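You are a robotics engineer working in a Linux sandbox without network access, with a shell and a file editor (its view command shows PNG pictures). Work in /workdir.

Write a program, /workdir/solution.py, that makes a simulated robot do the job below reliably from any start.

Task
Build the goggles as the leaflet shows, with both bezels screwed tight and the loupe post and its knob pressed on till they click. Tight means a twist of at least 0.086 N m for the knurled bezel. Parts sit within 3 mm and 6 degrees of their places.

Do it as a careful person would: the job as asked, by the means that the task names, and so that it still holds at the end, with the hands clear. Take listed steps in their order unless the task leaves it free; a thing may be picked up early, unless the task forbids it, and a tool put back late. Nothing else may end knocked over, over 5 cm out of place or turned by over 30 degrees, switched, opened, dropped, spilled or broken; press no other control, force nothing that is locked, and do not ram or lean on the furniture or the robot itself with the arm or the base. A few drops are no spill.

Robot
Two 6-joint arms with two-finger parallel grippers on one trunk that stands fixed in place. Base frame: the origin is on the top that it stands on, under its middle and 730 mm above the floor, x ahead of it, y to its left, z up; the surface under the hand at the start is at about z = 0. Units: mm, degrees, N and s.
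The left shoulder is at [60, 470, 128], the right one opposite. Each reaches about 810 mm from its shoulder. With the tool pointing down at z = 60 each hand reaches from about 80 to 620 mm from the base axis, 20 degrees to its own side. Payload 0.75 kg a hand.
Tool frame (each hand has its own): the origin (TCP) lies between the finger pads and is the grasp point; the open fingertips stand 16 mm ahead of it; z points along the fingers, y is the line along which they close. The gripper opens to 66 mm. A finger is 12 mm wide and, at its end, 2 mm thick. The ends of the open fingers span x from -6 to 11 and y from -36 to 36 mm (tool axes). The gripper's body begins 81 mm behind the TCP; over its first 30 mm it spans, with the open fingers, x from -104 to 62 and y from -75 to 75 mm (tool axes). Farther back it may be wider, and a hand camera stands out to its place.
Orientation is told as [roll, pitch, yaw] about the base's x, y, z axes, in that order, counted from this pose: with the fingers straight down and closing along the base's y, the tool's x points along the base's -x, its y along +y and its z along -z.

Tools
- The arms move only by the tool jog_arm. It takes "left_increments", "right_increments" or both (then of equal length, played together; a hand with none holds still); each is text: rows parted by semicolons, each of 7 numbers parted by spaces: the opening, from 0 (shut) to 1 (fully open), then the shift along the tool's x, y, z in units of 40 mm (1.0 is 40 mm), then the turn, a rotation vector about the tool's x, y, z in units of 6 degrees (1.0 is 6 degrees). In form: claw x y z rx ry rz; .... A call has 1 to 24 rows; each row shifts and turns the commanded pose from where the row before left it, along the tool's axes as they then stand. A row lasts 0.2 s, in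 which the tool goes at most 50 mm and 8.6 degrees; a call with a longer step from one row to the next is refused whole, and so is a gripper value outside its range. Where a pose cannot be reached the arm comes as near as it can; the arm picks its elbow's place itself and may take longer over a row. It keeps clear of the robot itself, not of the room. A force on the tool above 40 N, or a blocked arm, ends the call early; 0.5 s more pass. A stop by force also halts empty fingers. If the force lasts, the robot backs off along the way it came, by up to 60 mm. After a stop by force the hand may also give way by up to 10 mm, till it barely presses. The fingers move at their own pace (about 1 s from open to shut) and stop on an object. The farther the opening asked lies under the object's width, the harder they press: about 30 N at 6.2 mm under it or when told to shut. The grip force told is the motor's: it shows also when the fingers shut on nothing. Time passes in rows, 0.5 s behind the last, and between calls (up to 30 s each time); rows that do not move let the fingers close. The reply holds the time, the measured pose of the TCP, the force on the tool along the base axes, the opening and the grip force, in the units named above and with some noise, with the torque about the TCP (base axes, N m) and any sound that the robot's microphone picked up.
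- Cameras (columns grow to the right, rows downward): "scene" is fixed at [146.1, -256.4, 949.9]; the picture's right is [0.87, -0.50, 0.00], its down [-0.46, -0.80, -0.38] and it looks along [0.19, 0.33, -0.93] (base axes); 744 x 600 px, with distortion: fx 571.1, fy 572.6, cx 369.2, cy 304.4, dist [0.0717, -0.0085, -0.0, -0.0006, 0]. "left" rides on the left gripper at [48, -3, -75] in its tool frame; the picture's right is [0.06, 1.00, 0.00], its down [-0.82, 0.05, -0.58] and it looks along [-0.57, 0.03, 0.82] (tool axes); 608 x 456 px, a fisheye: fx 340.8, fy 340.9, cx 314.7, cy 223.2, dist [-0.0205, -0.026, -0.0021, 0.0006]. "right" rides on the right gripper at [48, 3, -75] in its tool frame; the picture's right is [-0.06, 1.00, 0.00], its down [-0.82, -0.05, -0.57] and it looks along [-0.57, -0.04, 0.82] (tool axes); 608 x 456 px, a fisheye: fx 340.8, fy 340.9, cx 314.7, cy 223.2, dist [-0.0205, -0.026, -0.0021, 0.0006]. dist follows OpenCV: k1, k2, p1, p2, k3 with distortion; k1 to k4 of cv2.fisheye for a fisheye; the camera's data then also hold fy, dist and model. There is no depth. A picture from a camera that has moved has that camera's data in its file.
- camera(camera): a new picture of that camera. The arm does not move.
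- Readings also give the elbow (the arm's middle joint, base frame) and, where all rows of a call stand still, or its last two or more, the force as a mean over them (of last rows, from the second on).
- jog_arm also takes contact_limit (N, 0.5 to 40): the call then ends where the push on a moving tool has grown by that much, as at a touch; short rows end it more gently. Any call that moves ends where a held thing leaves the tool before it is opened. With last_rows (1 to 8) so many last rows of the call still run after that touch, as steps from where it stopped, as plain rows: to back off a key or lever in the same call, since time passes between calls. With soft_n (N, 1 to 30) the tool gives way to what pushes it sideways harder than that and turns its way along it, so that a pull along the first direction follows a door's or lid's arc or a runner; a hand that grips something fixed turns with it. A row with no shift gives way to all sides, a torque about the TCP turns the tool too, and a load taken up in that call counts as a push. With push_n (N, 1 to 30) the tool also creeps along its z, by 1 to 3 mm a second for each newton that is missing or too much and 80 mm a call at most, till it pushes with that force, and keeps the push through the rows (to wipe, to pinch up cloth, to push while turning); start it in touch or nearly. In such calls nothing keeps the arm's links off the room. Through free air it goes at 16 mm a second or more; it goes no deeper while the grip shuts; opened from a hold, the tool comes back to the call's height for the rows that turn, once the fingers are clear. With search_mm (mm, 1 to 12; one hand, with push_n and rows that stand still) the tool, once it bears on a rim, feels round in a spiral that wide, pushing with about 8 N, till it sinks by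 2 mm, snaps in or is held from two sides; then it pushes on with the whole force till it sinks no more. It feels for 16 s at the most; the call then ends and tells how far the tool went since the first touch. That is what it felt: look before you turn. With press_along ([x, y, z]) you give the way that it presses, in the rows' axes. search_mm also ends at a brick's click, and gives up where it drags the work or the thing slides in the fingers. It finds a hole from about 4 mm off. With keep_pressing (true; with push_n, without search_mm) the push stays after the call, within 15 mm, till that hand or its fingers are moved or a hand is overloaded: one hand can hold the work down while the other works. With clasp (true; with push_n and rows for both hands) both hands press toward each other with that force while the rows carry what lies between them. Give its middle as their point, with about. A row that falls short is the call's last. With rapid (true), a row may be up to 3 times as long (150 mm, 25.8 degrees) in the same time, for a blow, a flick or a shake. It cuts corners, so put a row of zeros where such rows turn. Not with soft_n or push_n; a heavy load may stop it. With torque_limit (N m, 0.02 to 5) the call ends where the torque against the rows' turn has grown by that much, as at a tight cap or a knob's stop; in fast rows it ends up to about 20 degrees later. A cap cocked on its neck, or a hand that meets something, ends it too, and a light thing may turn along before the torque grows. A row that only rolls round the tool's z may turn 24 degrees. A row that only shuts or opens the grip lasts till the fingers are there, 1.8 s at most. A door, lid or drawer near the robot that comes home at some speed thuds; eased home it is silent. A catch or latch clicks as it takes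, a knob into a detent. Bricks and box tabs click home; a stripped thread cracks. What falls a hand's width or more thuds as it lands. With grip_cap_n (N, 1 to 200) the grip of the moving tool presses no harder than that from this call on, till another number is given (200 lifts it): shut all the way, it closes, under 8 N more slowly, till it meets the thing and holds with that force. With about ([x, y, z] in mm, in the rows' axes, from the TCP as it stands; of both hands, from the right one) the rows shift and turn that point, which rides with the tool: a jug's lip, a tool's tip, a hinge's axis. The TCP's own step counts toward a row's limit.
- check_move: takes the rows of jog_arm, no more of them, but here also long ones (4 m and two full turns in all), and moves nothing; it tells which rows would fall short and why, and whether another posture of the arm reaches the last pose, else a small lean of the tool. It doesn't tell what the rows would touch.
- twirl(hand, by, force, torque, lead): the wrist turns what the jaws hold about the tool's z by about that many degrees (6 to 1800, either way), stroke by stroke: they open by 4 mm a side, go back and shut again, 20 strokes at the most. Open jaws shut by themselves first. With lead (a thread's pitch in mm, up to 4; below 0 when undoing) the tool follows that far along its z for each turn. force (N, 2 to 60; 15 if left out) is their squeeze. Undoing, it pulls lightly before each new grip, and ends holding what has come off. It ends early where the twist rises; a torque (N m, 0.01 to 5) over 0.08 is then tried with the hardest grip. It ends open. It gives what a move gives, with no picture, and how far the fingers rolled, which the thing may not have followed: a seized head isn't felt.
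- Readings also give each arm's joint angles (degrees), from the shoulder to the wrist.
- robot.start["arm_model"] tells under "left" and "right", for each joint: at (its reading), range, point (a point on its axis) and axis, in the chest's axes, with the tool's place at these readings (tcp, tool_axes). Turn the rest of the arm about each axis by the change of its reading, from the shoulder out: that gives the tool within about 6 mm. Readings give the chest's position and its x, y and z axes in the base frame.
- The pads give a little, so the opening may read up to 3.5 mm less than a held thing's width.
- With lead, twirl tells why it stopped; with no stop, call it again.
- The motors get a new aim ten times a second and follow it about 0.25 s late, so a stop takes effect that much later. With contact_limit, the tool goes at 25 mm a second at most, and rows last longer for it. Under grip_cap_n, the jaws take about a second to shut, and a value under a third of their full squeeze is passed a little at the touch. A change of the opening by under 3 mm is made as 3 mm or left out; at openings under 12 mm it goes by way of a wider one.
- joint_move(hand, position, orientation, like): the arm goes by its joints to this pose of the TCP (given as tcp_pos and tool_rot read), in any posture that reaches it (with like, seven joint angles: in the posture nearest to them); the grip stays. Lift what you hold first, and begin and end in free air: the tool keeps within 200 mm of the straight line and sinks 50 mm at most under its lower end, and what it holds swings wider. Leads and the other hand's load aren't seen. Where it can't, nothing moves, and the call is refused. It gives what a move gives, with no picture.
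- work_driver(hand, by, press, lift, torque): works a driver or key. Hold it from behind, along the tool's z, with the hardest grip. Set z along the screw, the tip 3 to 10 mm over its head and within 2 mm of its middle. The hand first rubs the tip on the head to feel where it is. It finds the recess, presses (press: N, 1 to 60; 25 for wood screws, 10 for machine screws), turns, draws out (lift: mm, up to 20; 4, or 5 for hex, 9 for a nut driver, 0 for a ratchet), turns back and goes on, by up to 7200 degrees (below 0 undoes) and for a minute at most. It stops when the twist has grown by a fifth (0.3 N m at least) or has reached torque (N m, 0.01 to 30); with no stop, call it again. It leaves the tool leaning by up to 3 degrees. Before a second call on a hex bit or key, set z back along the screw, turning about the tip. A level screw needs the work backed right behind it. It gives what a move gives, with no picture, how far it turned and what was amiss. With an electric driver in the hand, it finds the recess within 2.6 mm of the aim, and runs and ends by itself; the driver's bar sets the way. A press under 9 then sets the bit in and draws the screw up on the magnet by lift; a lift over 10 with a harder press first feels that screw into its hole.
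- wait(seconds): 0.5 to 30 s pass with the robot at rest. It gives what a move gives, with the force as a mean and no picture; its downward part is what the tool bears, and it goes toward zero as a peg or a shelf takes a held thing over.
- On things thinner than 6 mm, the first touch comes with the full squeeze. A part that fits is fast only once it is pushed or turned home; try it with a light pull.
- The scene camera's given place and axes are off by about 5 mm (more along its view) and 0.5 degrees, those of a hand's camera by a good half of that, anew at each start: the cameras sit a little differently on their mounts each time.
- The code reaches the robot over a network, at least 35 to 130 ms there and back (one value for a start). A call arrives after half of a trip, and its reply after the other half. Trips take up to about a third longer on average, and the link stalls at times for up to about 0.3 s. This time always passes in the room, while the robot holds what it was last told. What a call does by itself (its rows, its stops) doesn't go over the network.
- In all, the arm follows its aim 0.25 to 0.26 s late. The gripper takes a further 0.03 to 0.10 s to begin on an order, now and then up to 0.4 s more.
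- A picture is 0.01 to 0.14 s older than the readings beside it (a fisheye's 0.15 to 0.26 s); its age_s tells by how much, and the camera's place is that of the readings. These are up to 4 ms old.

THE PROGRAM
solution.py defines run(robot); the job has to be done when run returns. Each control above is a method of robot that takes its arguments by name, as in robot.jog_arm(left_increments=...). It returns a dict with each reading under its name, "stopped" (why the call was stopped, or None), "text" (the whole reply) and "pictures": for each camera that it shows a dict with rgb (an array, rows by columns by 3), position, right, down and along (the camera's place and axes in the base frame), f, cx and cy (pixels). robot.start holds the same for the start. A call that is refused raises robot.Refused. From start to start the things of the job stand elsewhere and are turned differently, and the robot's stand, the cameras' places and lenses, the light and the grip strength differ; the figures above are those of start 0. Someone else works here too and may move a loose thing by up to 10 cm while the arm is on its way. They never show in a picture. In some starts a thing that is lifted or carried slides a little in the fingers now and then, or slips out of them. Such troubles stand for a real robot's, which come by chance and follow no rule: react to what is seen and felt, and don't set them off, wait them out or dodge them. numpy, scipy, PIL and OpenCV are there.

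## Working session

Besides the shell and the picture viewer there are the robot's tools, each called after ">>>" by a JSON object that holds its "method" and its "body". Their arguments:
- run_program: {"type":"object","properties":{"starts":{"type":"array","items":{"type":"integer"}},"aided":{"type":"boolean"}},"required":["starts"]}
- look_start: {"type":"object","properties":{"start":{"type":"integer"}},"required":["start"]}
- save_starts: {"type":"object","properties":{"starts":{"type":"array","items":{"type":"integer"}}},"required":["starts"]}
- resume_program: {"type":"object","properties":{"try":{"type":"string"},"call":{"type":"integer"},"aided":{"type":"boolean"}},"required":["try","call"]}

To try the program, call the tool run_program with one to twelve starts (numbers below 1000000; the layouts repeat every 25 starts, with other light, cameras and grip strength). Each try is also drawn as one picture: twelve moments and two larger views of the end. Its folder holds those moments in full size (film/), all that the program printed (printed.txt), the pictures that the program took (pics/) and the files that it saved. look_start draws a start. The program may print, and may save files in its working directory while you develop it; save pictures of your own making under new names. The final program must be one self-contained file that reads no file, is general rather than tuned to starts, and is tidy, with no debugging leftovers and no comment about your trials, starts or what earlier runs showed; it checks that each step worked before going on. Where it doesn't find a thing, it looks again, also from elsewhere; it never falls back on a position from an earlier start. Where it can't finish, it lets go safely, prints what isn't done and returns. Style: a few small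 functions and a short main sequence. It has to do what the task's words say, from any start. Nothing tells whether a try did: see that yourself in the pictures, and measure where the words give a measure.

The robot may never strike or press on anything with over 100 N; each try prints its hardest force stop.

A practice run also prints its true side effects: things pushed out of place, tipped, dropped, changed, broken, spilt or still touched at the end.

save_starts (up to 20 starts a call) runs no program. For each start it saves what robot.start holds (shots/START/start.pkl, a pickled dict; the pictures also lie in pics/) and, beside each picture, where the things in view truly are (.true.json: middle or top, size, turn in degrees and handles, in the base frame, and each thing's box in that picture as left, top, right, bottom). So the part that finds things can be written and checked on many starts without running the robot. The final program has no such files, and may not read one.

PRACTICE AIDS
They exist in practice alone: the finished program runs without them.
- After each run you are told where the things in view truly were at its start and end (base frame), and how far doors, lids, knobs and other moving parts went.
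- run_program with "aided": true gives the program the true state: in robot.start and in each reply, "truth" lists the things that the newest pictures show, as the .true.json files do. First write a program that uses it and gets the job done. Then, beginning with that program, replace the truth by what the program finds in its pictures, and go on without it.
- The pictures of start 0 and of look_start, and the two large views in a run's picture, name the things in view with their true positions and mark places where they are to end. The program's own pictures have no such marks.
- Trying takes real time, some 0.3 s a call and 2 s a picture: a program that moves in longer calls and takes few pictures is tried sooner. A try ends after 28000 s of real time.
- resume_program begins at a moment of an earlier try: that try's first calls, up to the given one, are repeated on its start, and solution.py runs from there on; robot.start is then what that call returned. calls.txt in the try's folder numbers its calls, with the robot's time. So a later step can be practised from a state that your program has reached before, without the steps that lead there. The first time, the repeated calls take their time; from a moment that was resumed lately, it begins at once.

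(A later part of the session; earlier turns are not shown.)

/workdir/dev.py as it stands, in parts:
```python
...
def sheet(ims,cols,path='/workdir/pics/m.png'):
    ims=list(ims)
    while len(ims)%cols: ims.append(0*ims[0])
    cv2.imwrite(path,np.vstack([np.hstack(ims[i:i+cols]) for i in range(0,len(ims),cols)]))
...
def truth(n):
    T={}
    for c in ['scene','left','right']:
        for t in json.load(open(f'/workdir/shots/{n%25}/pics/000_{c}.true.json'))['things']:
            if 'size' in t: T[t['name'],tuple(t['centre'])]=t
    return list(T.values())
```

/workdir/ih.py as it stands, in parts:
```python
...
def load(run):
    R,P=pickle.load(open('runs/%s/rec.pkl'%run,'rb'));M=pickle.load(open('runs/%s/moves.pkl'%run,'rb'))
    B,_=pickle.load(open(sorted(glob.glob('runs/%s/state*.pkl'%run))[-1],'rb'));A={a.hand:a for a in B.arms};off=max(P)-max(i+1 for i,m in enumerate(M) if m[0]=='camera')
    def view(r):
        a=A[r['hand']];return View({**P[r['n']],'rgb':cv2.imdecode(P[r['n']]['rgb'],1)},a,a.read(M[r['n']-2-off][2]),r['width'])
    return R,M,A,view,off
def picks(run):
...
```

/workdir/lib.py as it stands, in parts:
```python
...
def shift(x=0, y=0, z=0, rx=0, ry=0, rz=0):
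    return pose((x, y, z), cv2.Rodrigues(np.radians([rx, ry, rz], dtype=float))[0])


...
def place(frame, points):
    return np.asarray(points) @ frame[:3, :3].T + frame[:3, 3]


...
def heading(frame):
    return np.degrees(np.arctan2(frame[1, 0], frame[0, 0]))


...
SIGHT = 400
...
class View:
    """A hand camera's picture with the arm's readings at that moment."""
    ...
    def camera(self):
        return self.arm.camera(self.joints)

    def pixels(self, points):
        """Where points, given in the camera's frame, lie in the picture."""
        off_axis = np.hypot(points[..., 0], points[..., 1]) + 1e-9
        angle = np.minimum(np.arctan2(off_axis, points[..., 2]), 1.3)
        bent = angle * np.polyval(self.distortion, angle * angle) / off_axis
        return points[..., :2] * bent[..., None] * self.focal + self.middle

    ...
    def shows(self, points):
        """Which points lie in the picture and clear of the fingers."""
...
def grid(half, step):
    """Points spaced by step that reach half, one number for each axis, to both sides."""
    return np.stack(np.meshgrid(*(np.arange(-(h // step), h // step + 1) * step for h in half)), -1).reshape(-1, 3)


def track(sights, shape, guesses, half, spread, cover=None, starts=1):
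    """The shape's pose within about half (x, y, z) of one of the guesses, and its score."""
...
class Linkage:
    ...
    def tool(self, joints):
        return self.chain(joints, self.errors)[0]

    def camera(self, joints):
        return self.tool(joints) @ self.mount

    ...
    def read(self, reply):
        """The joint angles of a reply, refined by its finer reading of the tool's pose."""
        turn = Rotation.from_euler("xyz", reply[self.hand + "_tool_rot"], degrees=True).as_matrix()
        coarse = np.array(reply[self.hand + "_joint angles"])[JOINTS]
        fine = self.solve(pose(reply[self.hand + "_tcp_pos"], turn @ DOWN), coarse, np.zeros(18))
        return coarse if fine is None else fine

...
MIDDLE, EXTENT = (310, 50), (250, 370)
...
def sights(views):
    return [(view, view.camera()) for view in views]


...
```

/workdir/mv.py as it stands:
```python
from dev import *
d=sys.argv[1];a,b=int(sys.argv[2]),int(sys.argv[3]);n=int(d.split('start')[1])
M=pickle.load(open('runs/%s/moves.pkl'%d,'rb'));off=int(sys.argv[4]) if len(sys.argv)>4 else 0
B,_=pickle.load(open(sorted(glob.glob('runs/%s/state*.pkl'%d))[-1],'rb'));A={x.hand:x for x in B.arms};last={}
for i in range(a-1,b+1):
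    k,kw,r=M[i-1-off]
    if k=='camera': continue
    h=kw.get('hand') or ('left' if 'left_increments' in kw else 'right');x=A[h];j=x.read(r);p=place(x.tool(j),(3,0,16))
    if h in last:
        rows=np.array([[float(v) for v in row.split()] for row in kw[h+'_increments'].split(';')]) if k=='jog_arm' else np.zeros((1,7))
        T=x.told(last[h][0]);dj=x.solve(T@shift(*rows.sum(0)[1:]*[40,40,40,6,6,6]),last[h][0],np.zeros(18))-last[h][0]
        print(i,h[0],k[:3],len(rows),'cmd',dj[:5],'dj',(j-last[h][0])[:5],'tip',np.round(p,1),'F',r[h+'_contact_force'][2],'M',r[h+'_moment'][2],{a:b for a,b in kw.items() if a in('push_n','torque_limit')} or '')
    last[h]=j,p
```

View /workdir/pics/m.png

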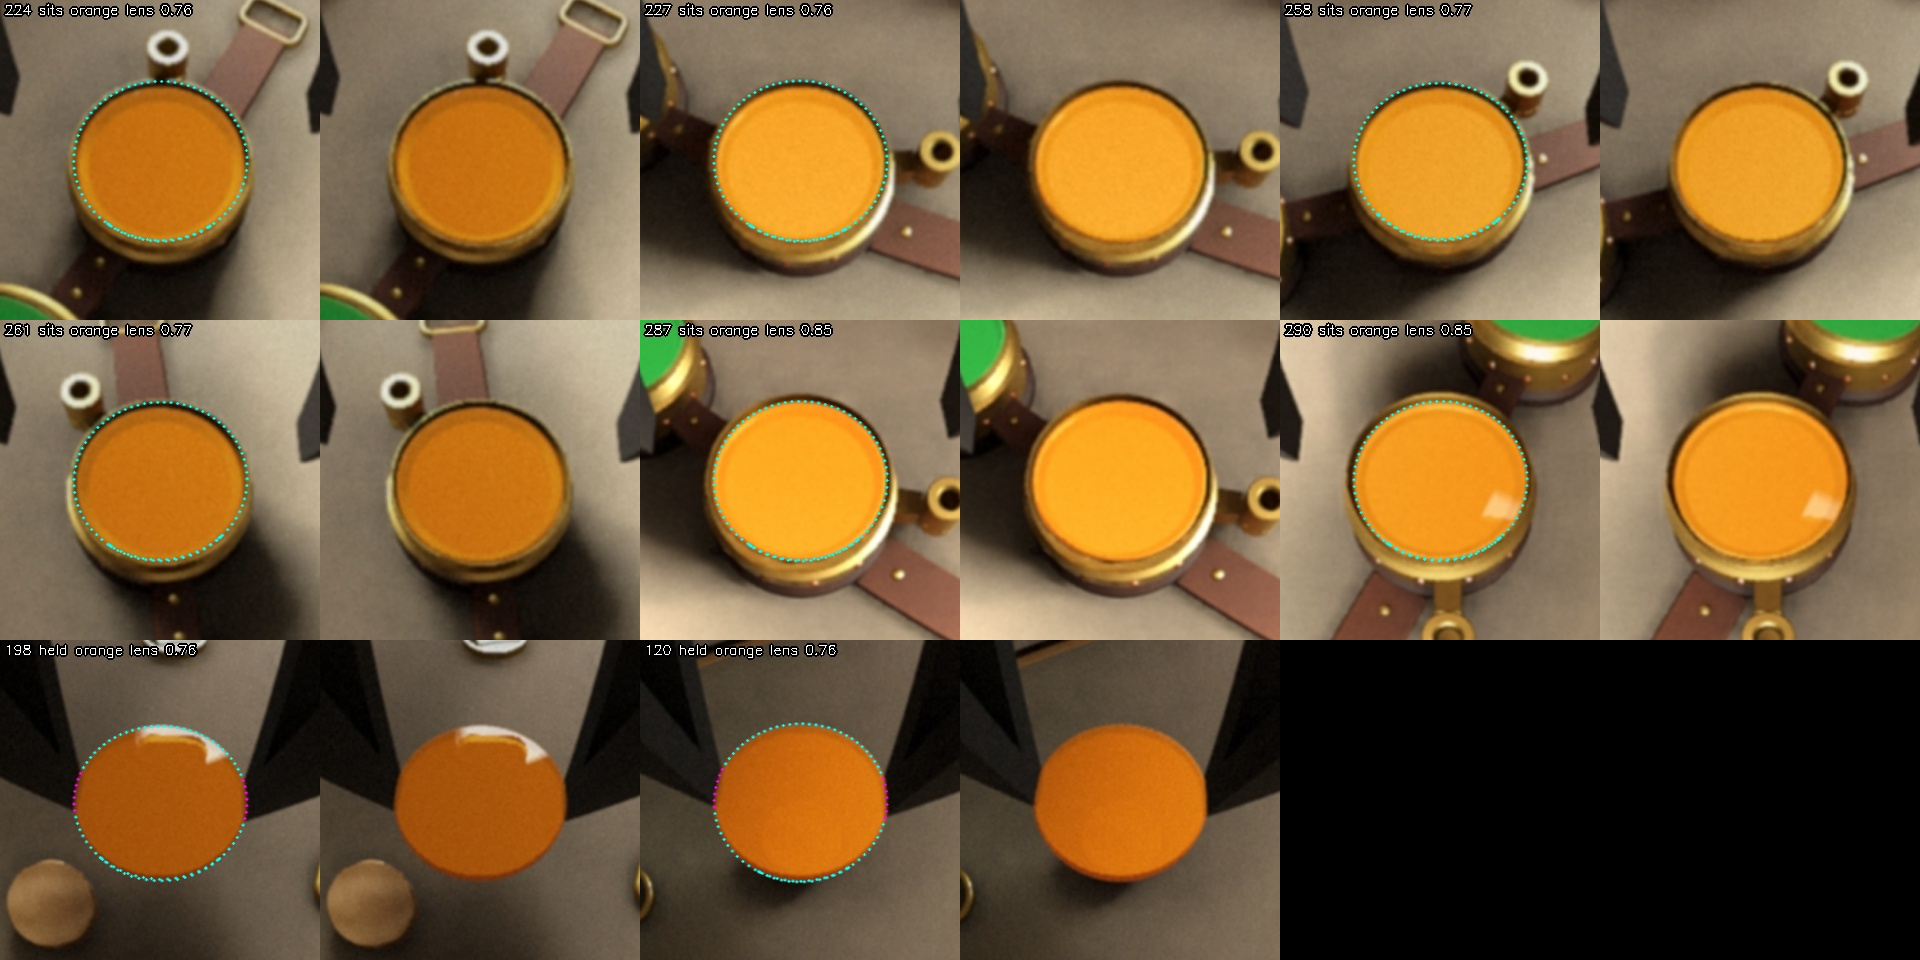

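```bash
cd /workdir; export OMP_NUM_THREADS=1 OPENBLAS_NUM_THREADS=1; cat > st.py <<'P'
from dev import *
from collections import defaultdict
S=defaultdict(list)
for d in sorted(glob.glob('runs/03[45]_*')):
    M=pickle.load(open(d+'/moves.pkl','rb'));B,_=pickle.load(open(sorted(glob.glob(d+'/state*.pkl'))[-1],'rb'));A={x.hand:x for x in B.arms};last={}
    for k,kw,r in M[50:]:
        if k=='camera': continue
        h=kw.get('hand') or ('left' if 'left_increments' in kw else 'right');x=A[h]
        p=np.array(r[h+'_tcp_pos'])
        if k=='jog_arm':
            rows=np.array([[float(v) for v in row.split()] for row in kw[h+'_increments'].split(';')]);still=abs(rows[:,1:]).max()<1e-4
            kind='push' if 'push_n' in kw else ('shut' if rows[0,0]==0 else 'open') if still and 'grip_cap_n' in kw else 'still' if still else 'nudge' if len(rows)==1 else 'glide'+('dn' if h in last and p[2]<last[h][1][2] else 'up')
        else: kind='joint'+('0' if h in last and norm(p-last[h][1])<8 else '')
        if h in last and kind in('still','shut','open','joint0'): S[last[h][0],kind].append(p-last[h][1])
        last[h]=kind,p
for k,v in sorted(S.items()):
    v=np.array(v)
    if len(v)>8: print(k,len(v),'xy',np.percentile(norm(v[:,:2],axis=1),[50,90,99]),'z',np.percentile(v[:,2],[1,10,50,90,99]))
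print(A['left'].limits,A['right'].limits)
print([ (t['name'],t['centre'],t['size']) for t in truth(0) if 'board' in t['name'] or 'leaf' in t['name']])
P
python st.py; cat ih.py
```

```text
('glidedn', 'open') 25 xy [0.45 1.13 2.29] z [-1.09 -0.1   0.    0.38  0.88]
('glidedn', 'shut') 17 xy [0.41 1.07 1.88] z [-3.4  -3.28 -1.8  -0.26 -0.2 ]
('glidedn', 'still') 309 xy [0.14 0.59 1.12] z [-3.38 -1.5  -0.5   0.2   2.6 ]
('glideup', 'joint0') 54 xy [0.68 1.99 4.77] z [-7.   -3.27 -0.2   1.27  2.84]
('glideup', 'open') 230 xy [0.34 0.83 1.3 ] z [-0.8   0.    0.9   3.2   5.24]
('glideup', 'still') 365 xy [0.14 0.36 0.89] z [-0.3   0.1   0.3   0.5   1.54]
('joint', 'joint0') 30 xy [2.25 2.7  3.04] z [-1.17 -0.81 -0.2   0.93  4.06]
('joint', 'open') 96 xy [2.31 2.8  3.06] z [-2.11 -1.7  -1.1   3.25  4.  ]
('joint', 'shut') 43 xy [2.43 3.06 3.24] z [-2.03 -1.38 -1.1  -0.52 -0.2 ]
('joint', 'still') 470 xy [0.22 0.76 1.58] z [-0.7  -0.2   0.    0.4   1.56]
('joint0', 'open') 223 xy [0.14 0.66 1.85] z [-1.67 -0.1   0.1   0.4   2.13]
('joint0', 'shut') 32 xy [0.25 0.57 0.98] z [-0.31  0.    0.    0.2   0.44]
('nudge', 'joint0') 90 xy [0.36 1.17 2.3 ] z [-2.24 -1.01  0.    1.21  7.21]
('nudge', 'open') 54 xy [0.28 0.84 1.78] z [-2.15  0.    0.5   1.71  3.17]
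('nudge', 'shut') 159 xy [0.36 1.   2.37] z [-2.55 -0.92 -0.2   0.2   0.8 ]
('nudge', 'still') 260 xy [0.14 0.51 1.21] z [-1.38 -0.31  0.    0.4   3.69]
('open', 'joint0') 33 xy [0.1  0.4  0.45] z [-0.1   0.    0.    0.1   0.54]
('open', 'open') 11 xy [0.14 0.54 0.54] z [-0.2  -0.2   0.    0.2   0.56]
('open', 'still') 232 xy [0.1  0.28 0.48] z [-0.1  0.   0.3  0.5  0.6]
('push', 'joint0') 144 xy [0.22 0.84 1.55] z [-0.21  0.    0.1   0.4   1.1 ]
('still', 'joint0') 16 xy [0.39 0.5  0.5 ] z [-0.08  0.    0.1   0.2   1.22]
('still', 'open') 104 xy [0.31 0.93 1.97] z [-1.79  0.2   0.55  1.    2.28]
[[-175.  175.]
 [-104.   70.]
 [   2.  178.]
 [-175.  175.]
 [-105.  126.]
 [-175.  175.]] [[-175.  175.]
 [-104.   70.]
 [   2.  178.]
 [-175.  175.]
 [-105.  126.]
 [-175.  175.]]
[('beige project board', [370.0, 50.0, 10.0], [860.0, 330.0, 19.0]), ('goggles leaflet', [646.0, 49.0, 133.0], [420.0, 193.0, 265.0])]
from dev import *
def load(run):
    R,P=pickle.load(open('runs/%s/rec.pkl'%run,'rb'));M=pickle.load(open('runs/%s/moves.pkl'%run,'rb'))
    B,_=pickle.load(open(sorted(glob.glob('runs/%s/state*.pkl'%run))[-1],'rb'));A={a.hand:a for a in B.arms};off=max(P)-max(i+1 for i,m in enumerate(M) if m[0]=='camera')
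    def view(r):
        a=A[r['hand']];return View({**P[r['n']],'rgb':cv2.imdecode(P[r['n']]['rgb'],1)},a,a.read(M[r['n']-2-off][2]),r['width'])
    return R,M,A,view,off
def picks(run):
    R,M,A,view,off=load(run);parts={p.name:p for p in leaflet()};out=[]
    for i,r in enumerate(R):
        if r['kind']=='held':
            if R[i-1]['kind']=='see' and R[i-1]['name']==r['name']:
                n=max(k for k in range(R[i-1]['n'],r['n']) if 'grip_cap_n' in M[k-1-off][1]);a=A[r['hand']]
                out.append((parts[r['name']],view(R[i-1]),R[i-1]['seen'],a.read(M[n-1-off][2]),[]))
            v=view(r);v.n=r['n'];out[-1][4].append(v)
    return out
if __name__=='__main__':
  for run in sys.argv[2:]:
    for part,v0,seen,j,V in picks(run):
        if sys.argv[1] not in part.name+'.': continue
        F,s=fit(sights([v0]),part.shape,v0.camera()@seen,[3,3,.05,.05,.05,.3]);held=inv(v0.arm.tool(j))@F
        closing=held[1,:3];pivot=shift(*part.grip,rz=np.degrees(np.arctan2(-closing[0],closing[1])));guess=held@pivot;y=guess[1,3];guess[1,3]=0;sh=part.shape.at(inv(pivot))
        print(run,part.name,'see %.2f'%s,'y %.2f'%y,guess[:3,3])
        for v in V:
            S=[(v,v.arm.mount)]
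            a,sa=track(S,sh,[guess],(1,0,0),[1,.15,.05,.1,.1,4 if part.shape.period else .1])
            b,sb=track(S,sh,[guess@shift(ry=x) for x in (0,-6,6)],(3,0,3),[3,.15,2,.5,5,4],starts=3)
            print('   ',v.n,'%.2f %.2f'%(sa,sb),gap(guess,a)[[0,1,5]],gap(guess,b))
```

```bash
cd /workdir; export OMP_NUM_THREADS=1 OPENBLAS_NUM_THREADS=1; cat > ih2.py <<'P'
from ih import *
ims=[]
for run in sys.argv[2:]:
    for part,v0,seen,j,V in picks(run):
        if sys.argv[1] not in part.name+'.': continue
        F,s=fit(sights([v0]),part.shape,v0.camera()@seen,[3,3,.05,.05,.05,.3]);held=inv(v0.arm.tool(j))@F
        closing=held[1,:3];pivot=shift(*part.grip,rz=np.degrees(np.arctan2(-closing[0],closing[1])));guess=held@pivot;y=guess[1,3];guess[1,3]=0;sh=part.shape.at(inv(pivot))
        for v in V[:2]:
            S=[(v,v.arm.mount)]
            a,sa=track(S,sh,[guess],(1,0,0),[1,.15,.05,.1,.1,4])
            c,sc=track(S,sh,[guess@shift(rz=x) for x in range(-12,13,3)],(1.5,0,0),[1,.15,.05,.1,.1,4],starts=2)
            print(run,v.n,'y %.2f'%y,'az %.0f'%heading(pivot),'%.2f %.2f'%(sa,sc),gap(guess,a)[[0,1,5]],gap(guess,c)[[0,1,5]])
P
python ih2.py fret $(cd runs; ls -d 035_*) 2>&1 | cut -c1-120
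```

```text
035_start16 160 y -0.91 az 60 0.38 0.46 [ 1.46 -0.02  0.47] [2.03 0.07 1.54]
035_start16 165 y -0.91 az 60 0.45 0.49 [1.58 0.06 1.02] [1.84 0.03 1.  ]
035_start16 237 y 0.25 az -48 0.66 0.66 [ 0.54 -0.06  0.13] [ 0.54 -0.06  0.13]
035_start16 242 y 0.25 az -48 0.69 0.69 [ 0.7  -0.08  0.28] [ 0.7  -0.08  0.28]
035_start17 154 y 0.49 az 60 0.60 0.60 [0.38 0.   0.14] [0.38 0.   0.14]
035_start17 159 y 0.49 az 60 0.58 0.58 [0.37 0.07 0.28] [0.37 0.07 0.28]
035_start17 209 y 1.18 az -48 0.72 0.72 [ 0.14  0.01 -0.24] [ 0.14  0.01 -0.24]
035_start17 214 y 1.18 az -48 0.76 0.76 [ 0.2   0.03 -0.24] [ 0.2   0.03 -0.24]
035_start19 156 y -0.61 az 48 0.62 0.62 [-0.25  0.01 -0.48] [-0.25  0.01 -0.48]
035_start19 161 y -0.61 az 48 0.62 0.62 [-0.39  0.12 -0.4 ] [-0.39  0.12 -0.4 ]
035_start19 206 y -0.36 az -48 0.67 0.67 [ 1.41  0.04 -0.05] [ 1.43  0.03 -0.08]
035_start19 211 y -0.36 az -48 0.69 0.70 [ 1.48 -0.01 -0.03] [ 1.5  -0.03 -0.03]
035_start22 166 y -0.23 az 48 0.65 0.65 [ 0.11  0.01 -0.13] [ 0.11  0.01 -0.13]
035_start22 171 y -0.23 az 48 0.64 0.64 [ 0.09  0.02 -0.07] [ 0.09  0.02 -0.07]
035_start22 206 y 0.24 az -144 0.69 0.69 [-0.03  0.04  0.04] [-0.03  0.04  0.04]
035_start22 211 y 0.24 az -144 0.66 0.66 [ 0.06 -0.02  0.01] [ 0.06 -0.02  0.01]
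035_start24 148 y 0.19 az 48 0.60 0.60 [ 0.29 -0.01  0.14] [ 0.29 -0.01  0.14]
035_start24 153 y 0.19 az 48 0.63 0.63 [0.36 0.03 0.32] [0.36 0.03 0.32]
035_start24 214 y 0.09 az -48 0.64 0.64 [0.75 0.06 0.39] [0.75 0.06 0.39]
035_start24 219 y 0.09 az -48 0.65 0.65 [ 0.8  -0.01  0.38] [ 0.8  -0.01  0.38]
035_start25 144 y 0.63 az 60 0.64 0.64 [ 0.32 -0.04  0.05] [ 0.32 -0.04  0.05]
035_start25 149 y 0.63 az 60 0.64 0.64 [ 0.23 -0.04  0.21] [ 0.23 -0.04  0.21]
035_start25 227 y 0.24 az -48 0.65 0.64 [0.24 0.08 0.04] [ 0.22  0.1  -0.11]
035_start25 232 y 0.24 az -48 0.74 0.74 [0.38 0.07 0.08] [0.38 0.07 0.08]
035_start26 312 y -0.26 az -12 0.53 0.54 [ 0.48 -0.03  0.3 ] [ 0.52 -0.03  0.4 ]
035_start26 317 y -0.26 az -12 0.58 0.58 [0.4  0.04 0.22] [0.4  0.04 0.22]
035_start26 351 y -0.20 az -48 0.73 0.73 [0.13 0.06 0.22] [0.13 0.06 0.22]
035_start26 356 y -0.20 az -48 0.73 0.73 [0.17 0.09 0.18] [0.17 0.09 0.18]
035_start28 153 y 0.78 az 48 0.61 0.61 [ 0.03  0.11 -0.17] [ 0.03  0.11 -0.17]
035_start28 158 y 0.78 az 48 0.63 0.63 [ 0.03 -0.04 -0.07] [ 0.03 -0.04 -0.07]
035_start28 204 y -0.53 az -132 0.73 0.73 [-0.01  0.05 -0.02] [-0.01  0.05 -0.02]
035_start28 209 y -0.53 az -132 0.73 0.73 [ 0.08  0.06 -0.06] [ 0.08  0.06 -0.06]
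035_start29 153 y -0.19 az 60 0.65 0.65 [0.76 0.03 0.54] [0.76 0.03 0.54]
035_start29 158 y -0.19 az 60 0.64 0.64 [0.71 0.07 0.65] [0.71 0.07 0.65]
035_start29 189 y -0.66 az -132 0.66 0.66 [-0.48 -0.07  0.03] [-0.48 -0.07  0.03]
035_start29 194 y -0.66 az -132 0.69 0.69 [-0.47 -0.11 -0.06] [-0.47 -0.11 -0.06]
035_start32 188 y 0.63 az 48 0.65 0.65 [0.09 0.11 0.05] [0.09 0.11 0.05]
035_start32 193 y 0.63 az 48 0.65 0.65 [-0.09  0.13  0.19] [-0.09  0.13  0.19]
035_start32 315 y 0.23 az -48 0.68 0.68 [-0.06  0.04  0.05] [-0.06  0.04  0.05]
035_start32 320 y 0.23 az -48 0.69 0.69 [ 0.07 -0.03  0.02] [ 0.07 -0.03  0.02]
035_start35 150 y -0.50 az 60 0.49 0.64 [ 1.39  0.13 -0.56] [1.67 0.05 4.22]
035_start35 155 y -0.50 az 60 0.55 0.64 [1.36 0.09 3.64] [ 1.57 -0.01  4.18]
035_start35 190 y -0.55 az -48 0.70 0.70 [-0.35  0.03  0.06] [-0.35  0.03  0.06]
035_start35 195 y -0.55 az -48 0.69 0.69 [-0.27 -0.04  0.15] [-0.27 -0.04  0.15]
```

```bash
cd /workdir; python - <<'P'
from dev import *
F=['035_start16/c0160_held','035_start16/c0165_held','035_start35/c0150_held','035_start35/c0155_held','035_start32/c0193_held','035_start32/c0226_sits']
sheet([cv2.resize(cv2.imread('runs/%s.jpg'%f),None,fx=1.4,fy=1.4,interpolation=cv2.INTER_CUBIC) for f in F],2)
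P
python mv.py 035_start32 193 223 | cut -c1-130;python mv.py 035_start16 153 159 | cut -c1-130
```

```text
194 r jog 2 cmd [-0.07  0.37  1.71 -0.04 -1.58] dj [-0.13  0.21  1.54 -0.12 -1.94] tip [330.7  90.1  53.8] F 0.9 M 0.01 
195 r jog 1 cmd [ 0.03 -0.    0.41  0.   -0.48] dj [-0.06 -0.05  0.72  0.04 -0.49] tip [330.6  88.8  50.3] F 1.3 M -0.04 
196 r jog 1 cmd [ 0.06 -0.    0.24  0.   -0.54] dj [ 0.03  0.17 -0.1  -0.02 -0.06] tip [330.5  89.3  49.2] F -0.3 M -0.03 
197 r jog 1 cmd [ 0.05 -0.    0.11  0.   -0.3 ] dj [ 0.01  0.1   0.17 -0.11 -0.99] tip [331.6  91.7  48.3] F 5.3 M -0.02 
198 r jog 1 cmd [ 0.06 -0.   -0.11  0.    0.49] dj [ 0.  0. -0.  0.  0.] tip [331.6  91.7  48.3] F 3.0 M 0.03 
199 r jog 1 cmd [ 0.06 -0.   -0.11  0.    0.49] dj [ 0.1   0.01 -0.22 -0.08  1.32] tip [329.7  88.5  48.1] F -0.5 M 0.03 
200 r jog 1 cmd [ 0.01 -0.    0.04 -0.   -0.43] dj [-0.05 -0.07  0.24  0.03 -0.83] tip [330.7  90.2  48.2] F 2.9 M -0.03 
201 r jog 1 cmd [ 0.04  0.   -0.04  0.    0.05] dj [ 0.   -0.07  0.17 -0.05 -0.19] tip [330.9  90.2  48.2] F 3.8 M -0.02 
202 r jog 1 cmd [ 0.05 -0.   -0.05  0.    0.08] dj [0. 0. 0. 0. 0.] tip [330.9  90.2  48.2] F 3.7 M -0.05 
203 r jog 1 cmd [ 0.05 -0.   -0.05  0.    0.08] dj [ 0.01  0.1  -0.21 -0.02  0.22] tip [330.8  90.2  48.1] F 3.0 M 0.05 
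204 r jog 1 cmd [ 0.05 -0.   -0.05  0.    0.07] dj [-0.01 -0.06  0.1   0.07  0.02] tip [330.5  89.9  48.1] F 1.9 M 0.01 
205 r jog 1 cmd [ 0.04 -0.   -0.03  0.   -0.03] dj [ 0.02  0.07 -0.2   0.1   0.43] tip [329.9  89.4  48.1] F 0.4 M 0.03 
206 r jog 1 cmd [ 0.01 -0.    0.01  0.   -0.23] dj [ 0.12 -0.07  0.12 -0.05 -0.66] tip [329.5  91.7  48.9] F 1.6 M -0.01 
207 r jog 1 cmd [-0.07 -0.   -0.01 -0.    0.17] dj [ 0.01  0.12 -0.14  0.1  -0.02] tip [329.3  92.3  48.4] F 5.7 M 0.02 
208 r jog 1 cmd [-0.09 -0.   -0.08 -0.    0.35] dj [-0.01 -0.12  0.06 -0.06  0.64] tip [328.7  90.   48.6] F 0.6 M 0.01 
209 r jog 1 cmd [-0.08 -0.    0.05 -0.   -0.26] dj [-0.02  0.15 -0.46  0.08  0.49] tip [328.8  90.   49.3] F 0.2 M 0.01 
210 r jog 1 cmd [-0.08 -0.    0.13 -0.   -0.35] dj [ 0.02 -0.1   0.52 -0.09 -1.15] tip [329.5  91.9  48.5] F 4.5 M 0.04 
211 r jog 1 cmd [-0.07 -0.   -0.06 -0.    0.27] dj [-0.02 -0.05  0.16  0.06 -0.24] tip [329.5  92.1  48.3] F 6.2 M 0.03 
212 r jog 1 cmd [-0.07 -0.   -0.08 -0.    0.34] dj [ 0.01  0.04 -0.17 -0.04  0.5 ] tip [329.2  91.1  48.4] F 2.0 M -0.01 
213 r jog 1 cmd [-0.07 -0.   -0.03 -0.    0.06] dj [-0.01 -0.05  0.11 -0.   -0.06] tip [329.2  90.9  48.3] F 2.0 M 0.0 
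214 r jog 1 cmd [-0.07 -0.   -0.03 -0.    0.03] dj [0. 0. 0. 0. 0.] tip [329.2  90.9  48.3] F 2.0 M 0.0 
215 r jog 1 cmd [-0.07 -0.   -0.03 -0.    0.03] dj [-0.02  0.03 -0.09  0.06  0.15] tip [329.2  90.7  48.4] F 1.2 M 0.01 
216 r jog 1 cmd [-0.07 -0.   -0.01 -0.   -0.03] dj [-0.   -0.01  0.03 -0.04 -0.02] tip [329.3  90.5  48.4] F 1.0 M -0.03 
217 r jog 1 cmd [-0.06 -0.   -0.01 -0.   -0.05] dj [-0.17  0.01 -0.07  0.07  0.15] tip [330.7  89.6  48.6] F -1.0 M 0.05 
218 r jog 1 cmd [ 0.05  0.    0.02  0.   -0.13] dj [-0.47 -0.08  0.18 -0.08  0.05] tip [335.2  86.6  48.3] F -0.1 M 0.04 
219 r jog 1 cmd [ 0.39  0.    0.03  0.01 -0.29] dj [ 0.42  0.11 -0.3  -0.13  0.13] tip [331.8  89.   48.9] F 0.4 M -0.06 
220 r jog 1 cmd [ 0.13  0.    0.06  0.   -0.2 ] dj [ 0.15  0.07 -0.17 -0.01  0.11] tip [330.5  89.9  49.1] F -0.7 M -0.01 
221 r joi 1 cmd [0. 0. 0. 0. 0.] dj [ 0.01 -0.05  0.13 -0.03  0.15] tip [330.1  88.9  48.7] F -0.8 M 0.02 
222 r jog 1 cmd [0. 0. 0. 0. 0.] dj [-0.01 -0.01 -0.01  0.07 -0.  ] tip [330.   89.1  48.8] F 0.1 M 0.0 
223 r jog 4 cmd [ 0.01 -1.68 -4.6   0.43  5.39] dj [ 0.02 -1.33 -2.7   0.29  4.52] tip [328.3  85.8  75.1] F -2.3 M 0.04 
154 r jog 1 cmd [ 0.03 -0.    0.49  0.   -0.85] dj [ 0.03  0.02  0.08 -0.07 -0.32] tip [ 409.1 -109.2   26.5] F 2.3 M 0.01 
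155 r jog 1 cmd [ 0.03 -0.01  0.47  0.   -0.69] dj [ 0.12  0.29  0.4  -0.29 -0.96] tip [ 409.4 -108.8   22.5] F 2.0 M 0.0 
156 r jog 1 cmd [ 0.01 -0.    0.27 -0.   -0.27] dj [-0.01  0.01  0.33  0.13 -0.22] tip [ 408.4 -109.5   20.8] F 0.8 M -0.02 
157 r jog 1 cmd [0. 0. 0. 0. 0.] dj [-0.02 -0.02  0.14  0.32 -0.27] tip [ 408.  -108.8   20.5] F 3.5 M 0.01 
158 r jog 5 cmd [ 0.01 -3.43 -2.74 -0.2   4.31] dj [ 0.1  -2.11 -1.74 -0.53  4.1 ] tip [ 407.2 -109.8   45. ] F -3.1 M -0.01 
159 r jog 1 cmd [0. 0. 0. 0. 0.] dj [ 0.01  0.01 -0.09 -0.01  0.09] tip [ 407.3 -109.6   45.4] F -3.4 M -0.03 
```

View /workdir/pics/m.png

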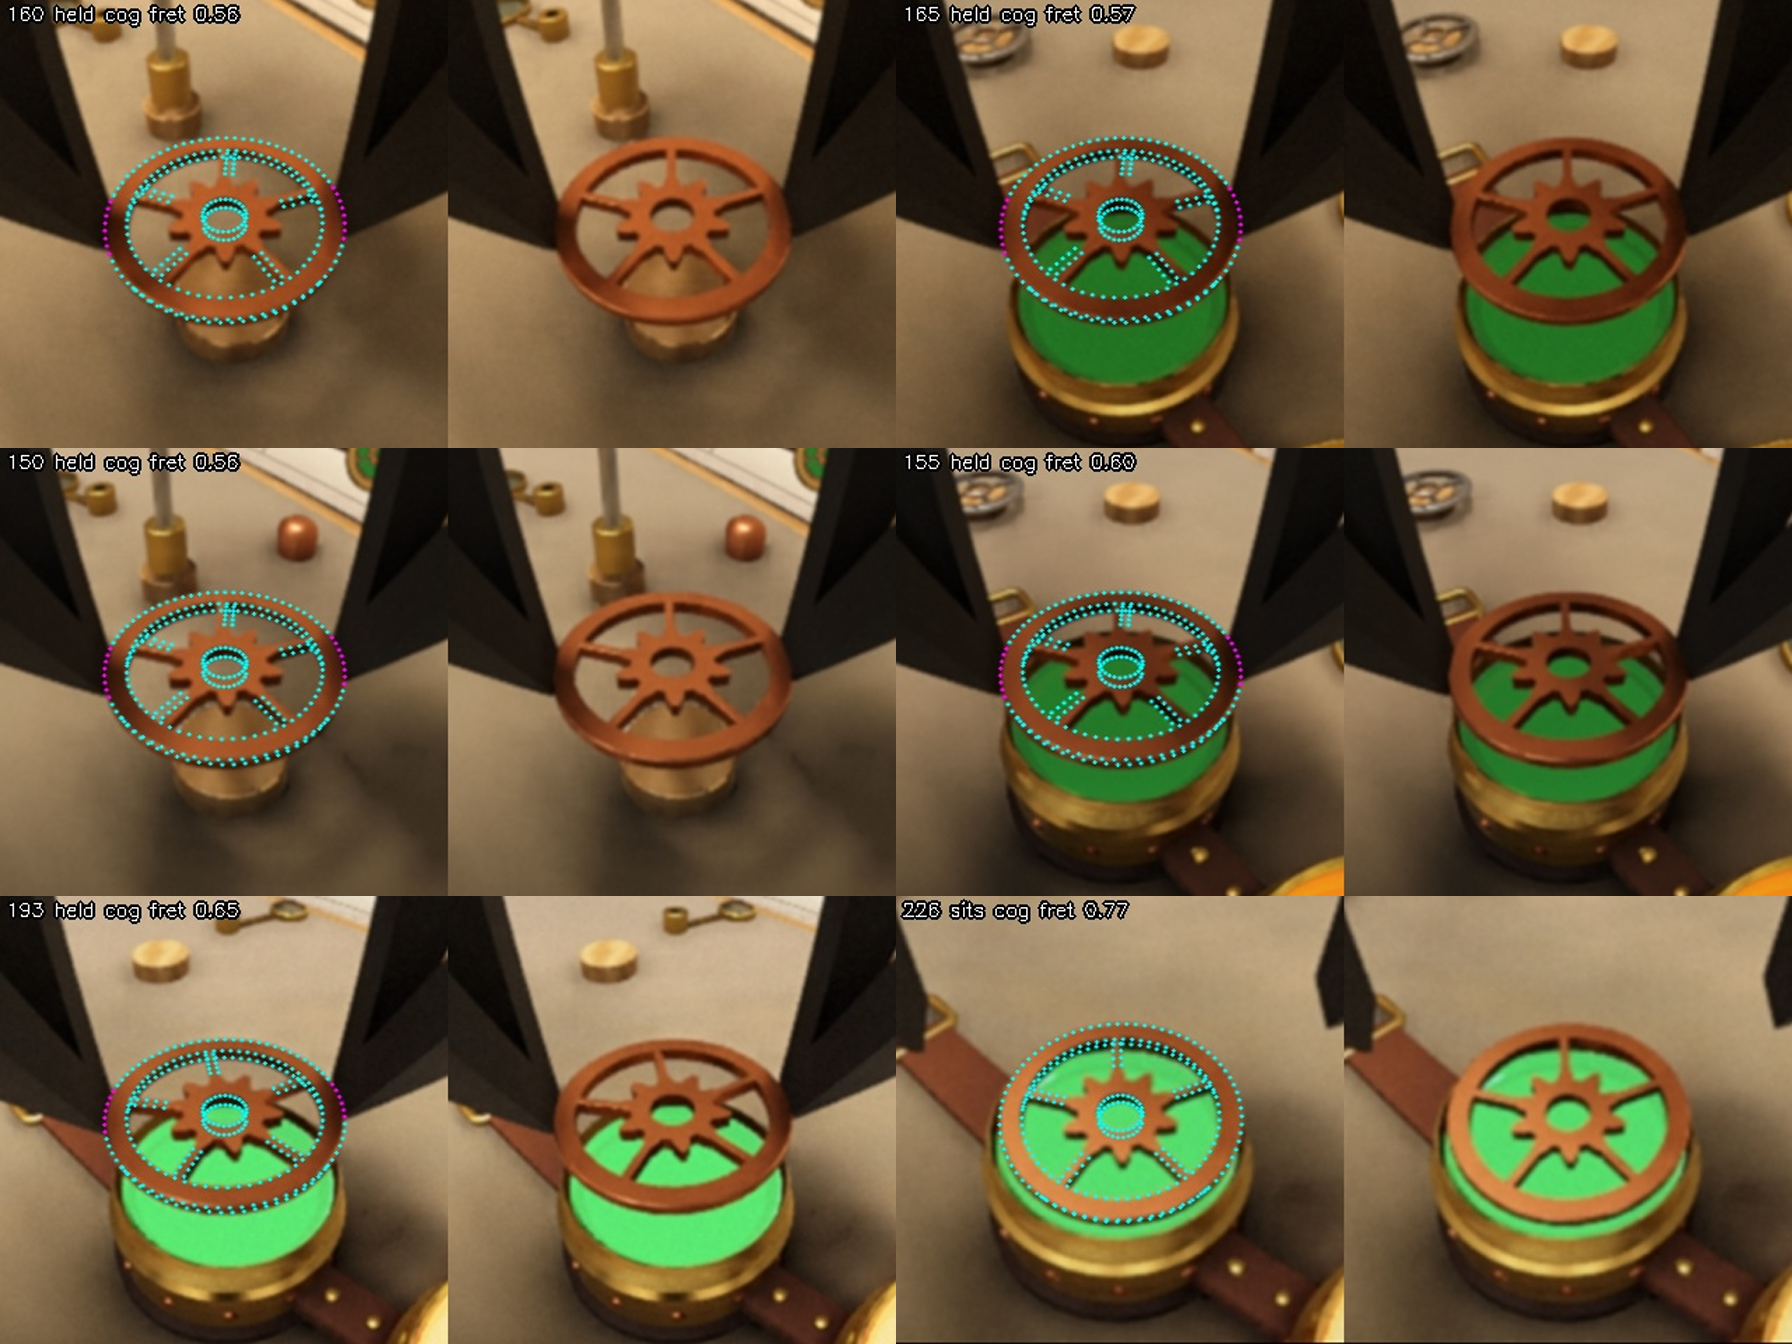

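```bash
cd /workdir; export OMP_NUM_THREADS=1 OPENBLAS_NUM_THREADS=1; cat > sal.py <<'P'
from dev import *
def tours(run):
    R,P=pickle.load(open('runs/%s/rec.pkl'%run,'rb'));M=pickle.load(open('runs/%s/moves.pkl'%run,'rb'))
    B,_=pickle.load(open(sorted(glob.glob('runs/%s/state*.pkl'%run))[-1],'rb'));A={a.hand:a for a in B.arms};T=[];last=-99
    for n in sorted(P):
        if M[n-3][0]!='joint_move' or M[n-2][0]!='jog_arm': continue
        a=A[M[n-1][1]['camera']];r=M[n-2][2]
        if n-last>8: T.append([])
        last=n;T[-1].append(lambda n=n,a=a,r=r:View({**P[n],'rgb':cv2.imdecode(P[n]['rgb'],1)},a,a.read(r),r[a.hand+'_gripper_width']))
    return B,[t for t in T if len(t)>=12]
def contrast(view):
    small=np.uint8(cv2.resize(view.rgb,None,fx=.25,fy=.25,interpolation=cv2.INTER_AREA))
    ground=cv2.resize(cv2.medianBlur(small,35),None,fx=4,fy=4)
    logs=np.log((view.rgb+10)/(ground+10.))
    return np.minimum(np.ptp(logs,axis=2)/.3+abs(logs.mean(2))/1.5,1)
def clutter(views):
    spots=grid((*EXTENT,0),3)+(*MIDDLE,15);total,count=np.zeros((2,len(spots)))
    for v in views:
        X=place(inv(v.camera()),spots);ok=v.shows(X)&(norm(X,axis=1)<SIGHT);c,r=np.rint(v.pixels(X[ok])).astype(int).T
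        total[ok]+=contrast(v)[r,c];count[ok]+=1
    return spots,np.where(count>1,total/(count+1e-9),np.nan).reshape(2*(EXTENT[1]//3)+1,-1)
if __name__=='__main__':
  ims=[]
  for run in sys.argv[1:]:
    B,T=tours(run);print(run,[len(t) for t in T]);maps=[clutter([f() for f in t])[1] for t in T[:3]]
    row=[maps[0],maps[1]]+[2*cv2.GaussianBlur(np.nan_to_num(m-maps[0]),(0,0),1.5) for m in maps[1:]]
    while len(row)<4: row.append(0*row[0])
    ims+=[cv2.resize(np.uint8(255*np.clip(np.nan_to_num(m,nan=.2),0,1)).T[::-1,::-1],None,fx=1.8,fy=1.8) for m in row]
  sheet(ims,4)
P
time python sal.py 035_start30 035_start26 035_start32 035_start22 035_start17 034_start14
```

```text
035_start30 [16, 21, 21, 21, 21, 21, 21, 21]
035_start26 [16, 16]
035_start32 [16, 16, 16]
035_start22 [16, 21, 21, 21, 21, 21, 21, 21]
035_start17 [16, 16, 16, 16, 16, 16, 16, 16]
034_start14 [16, 16]
real	0m29.644s
user	0m25.136s
sys	0m2.568s
```

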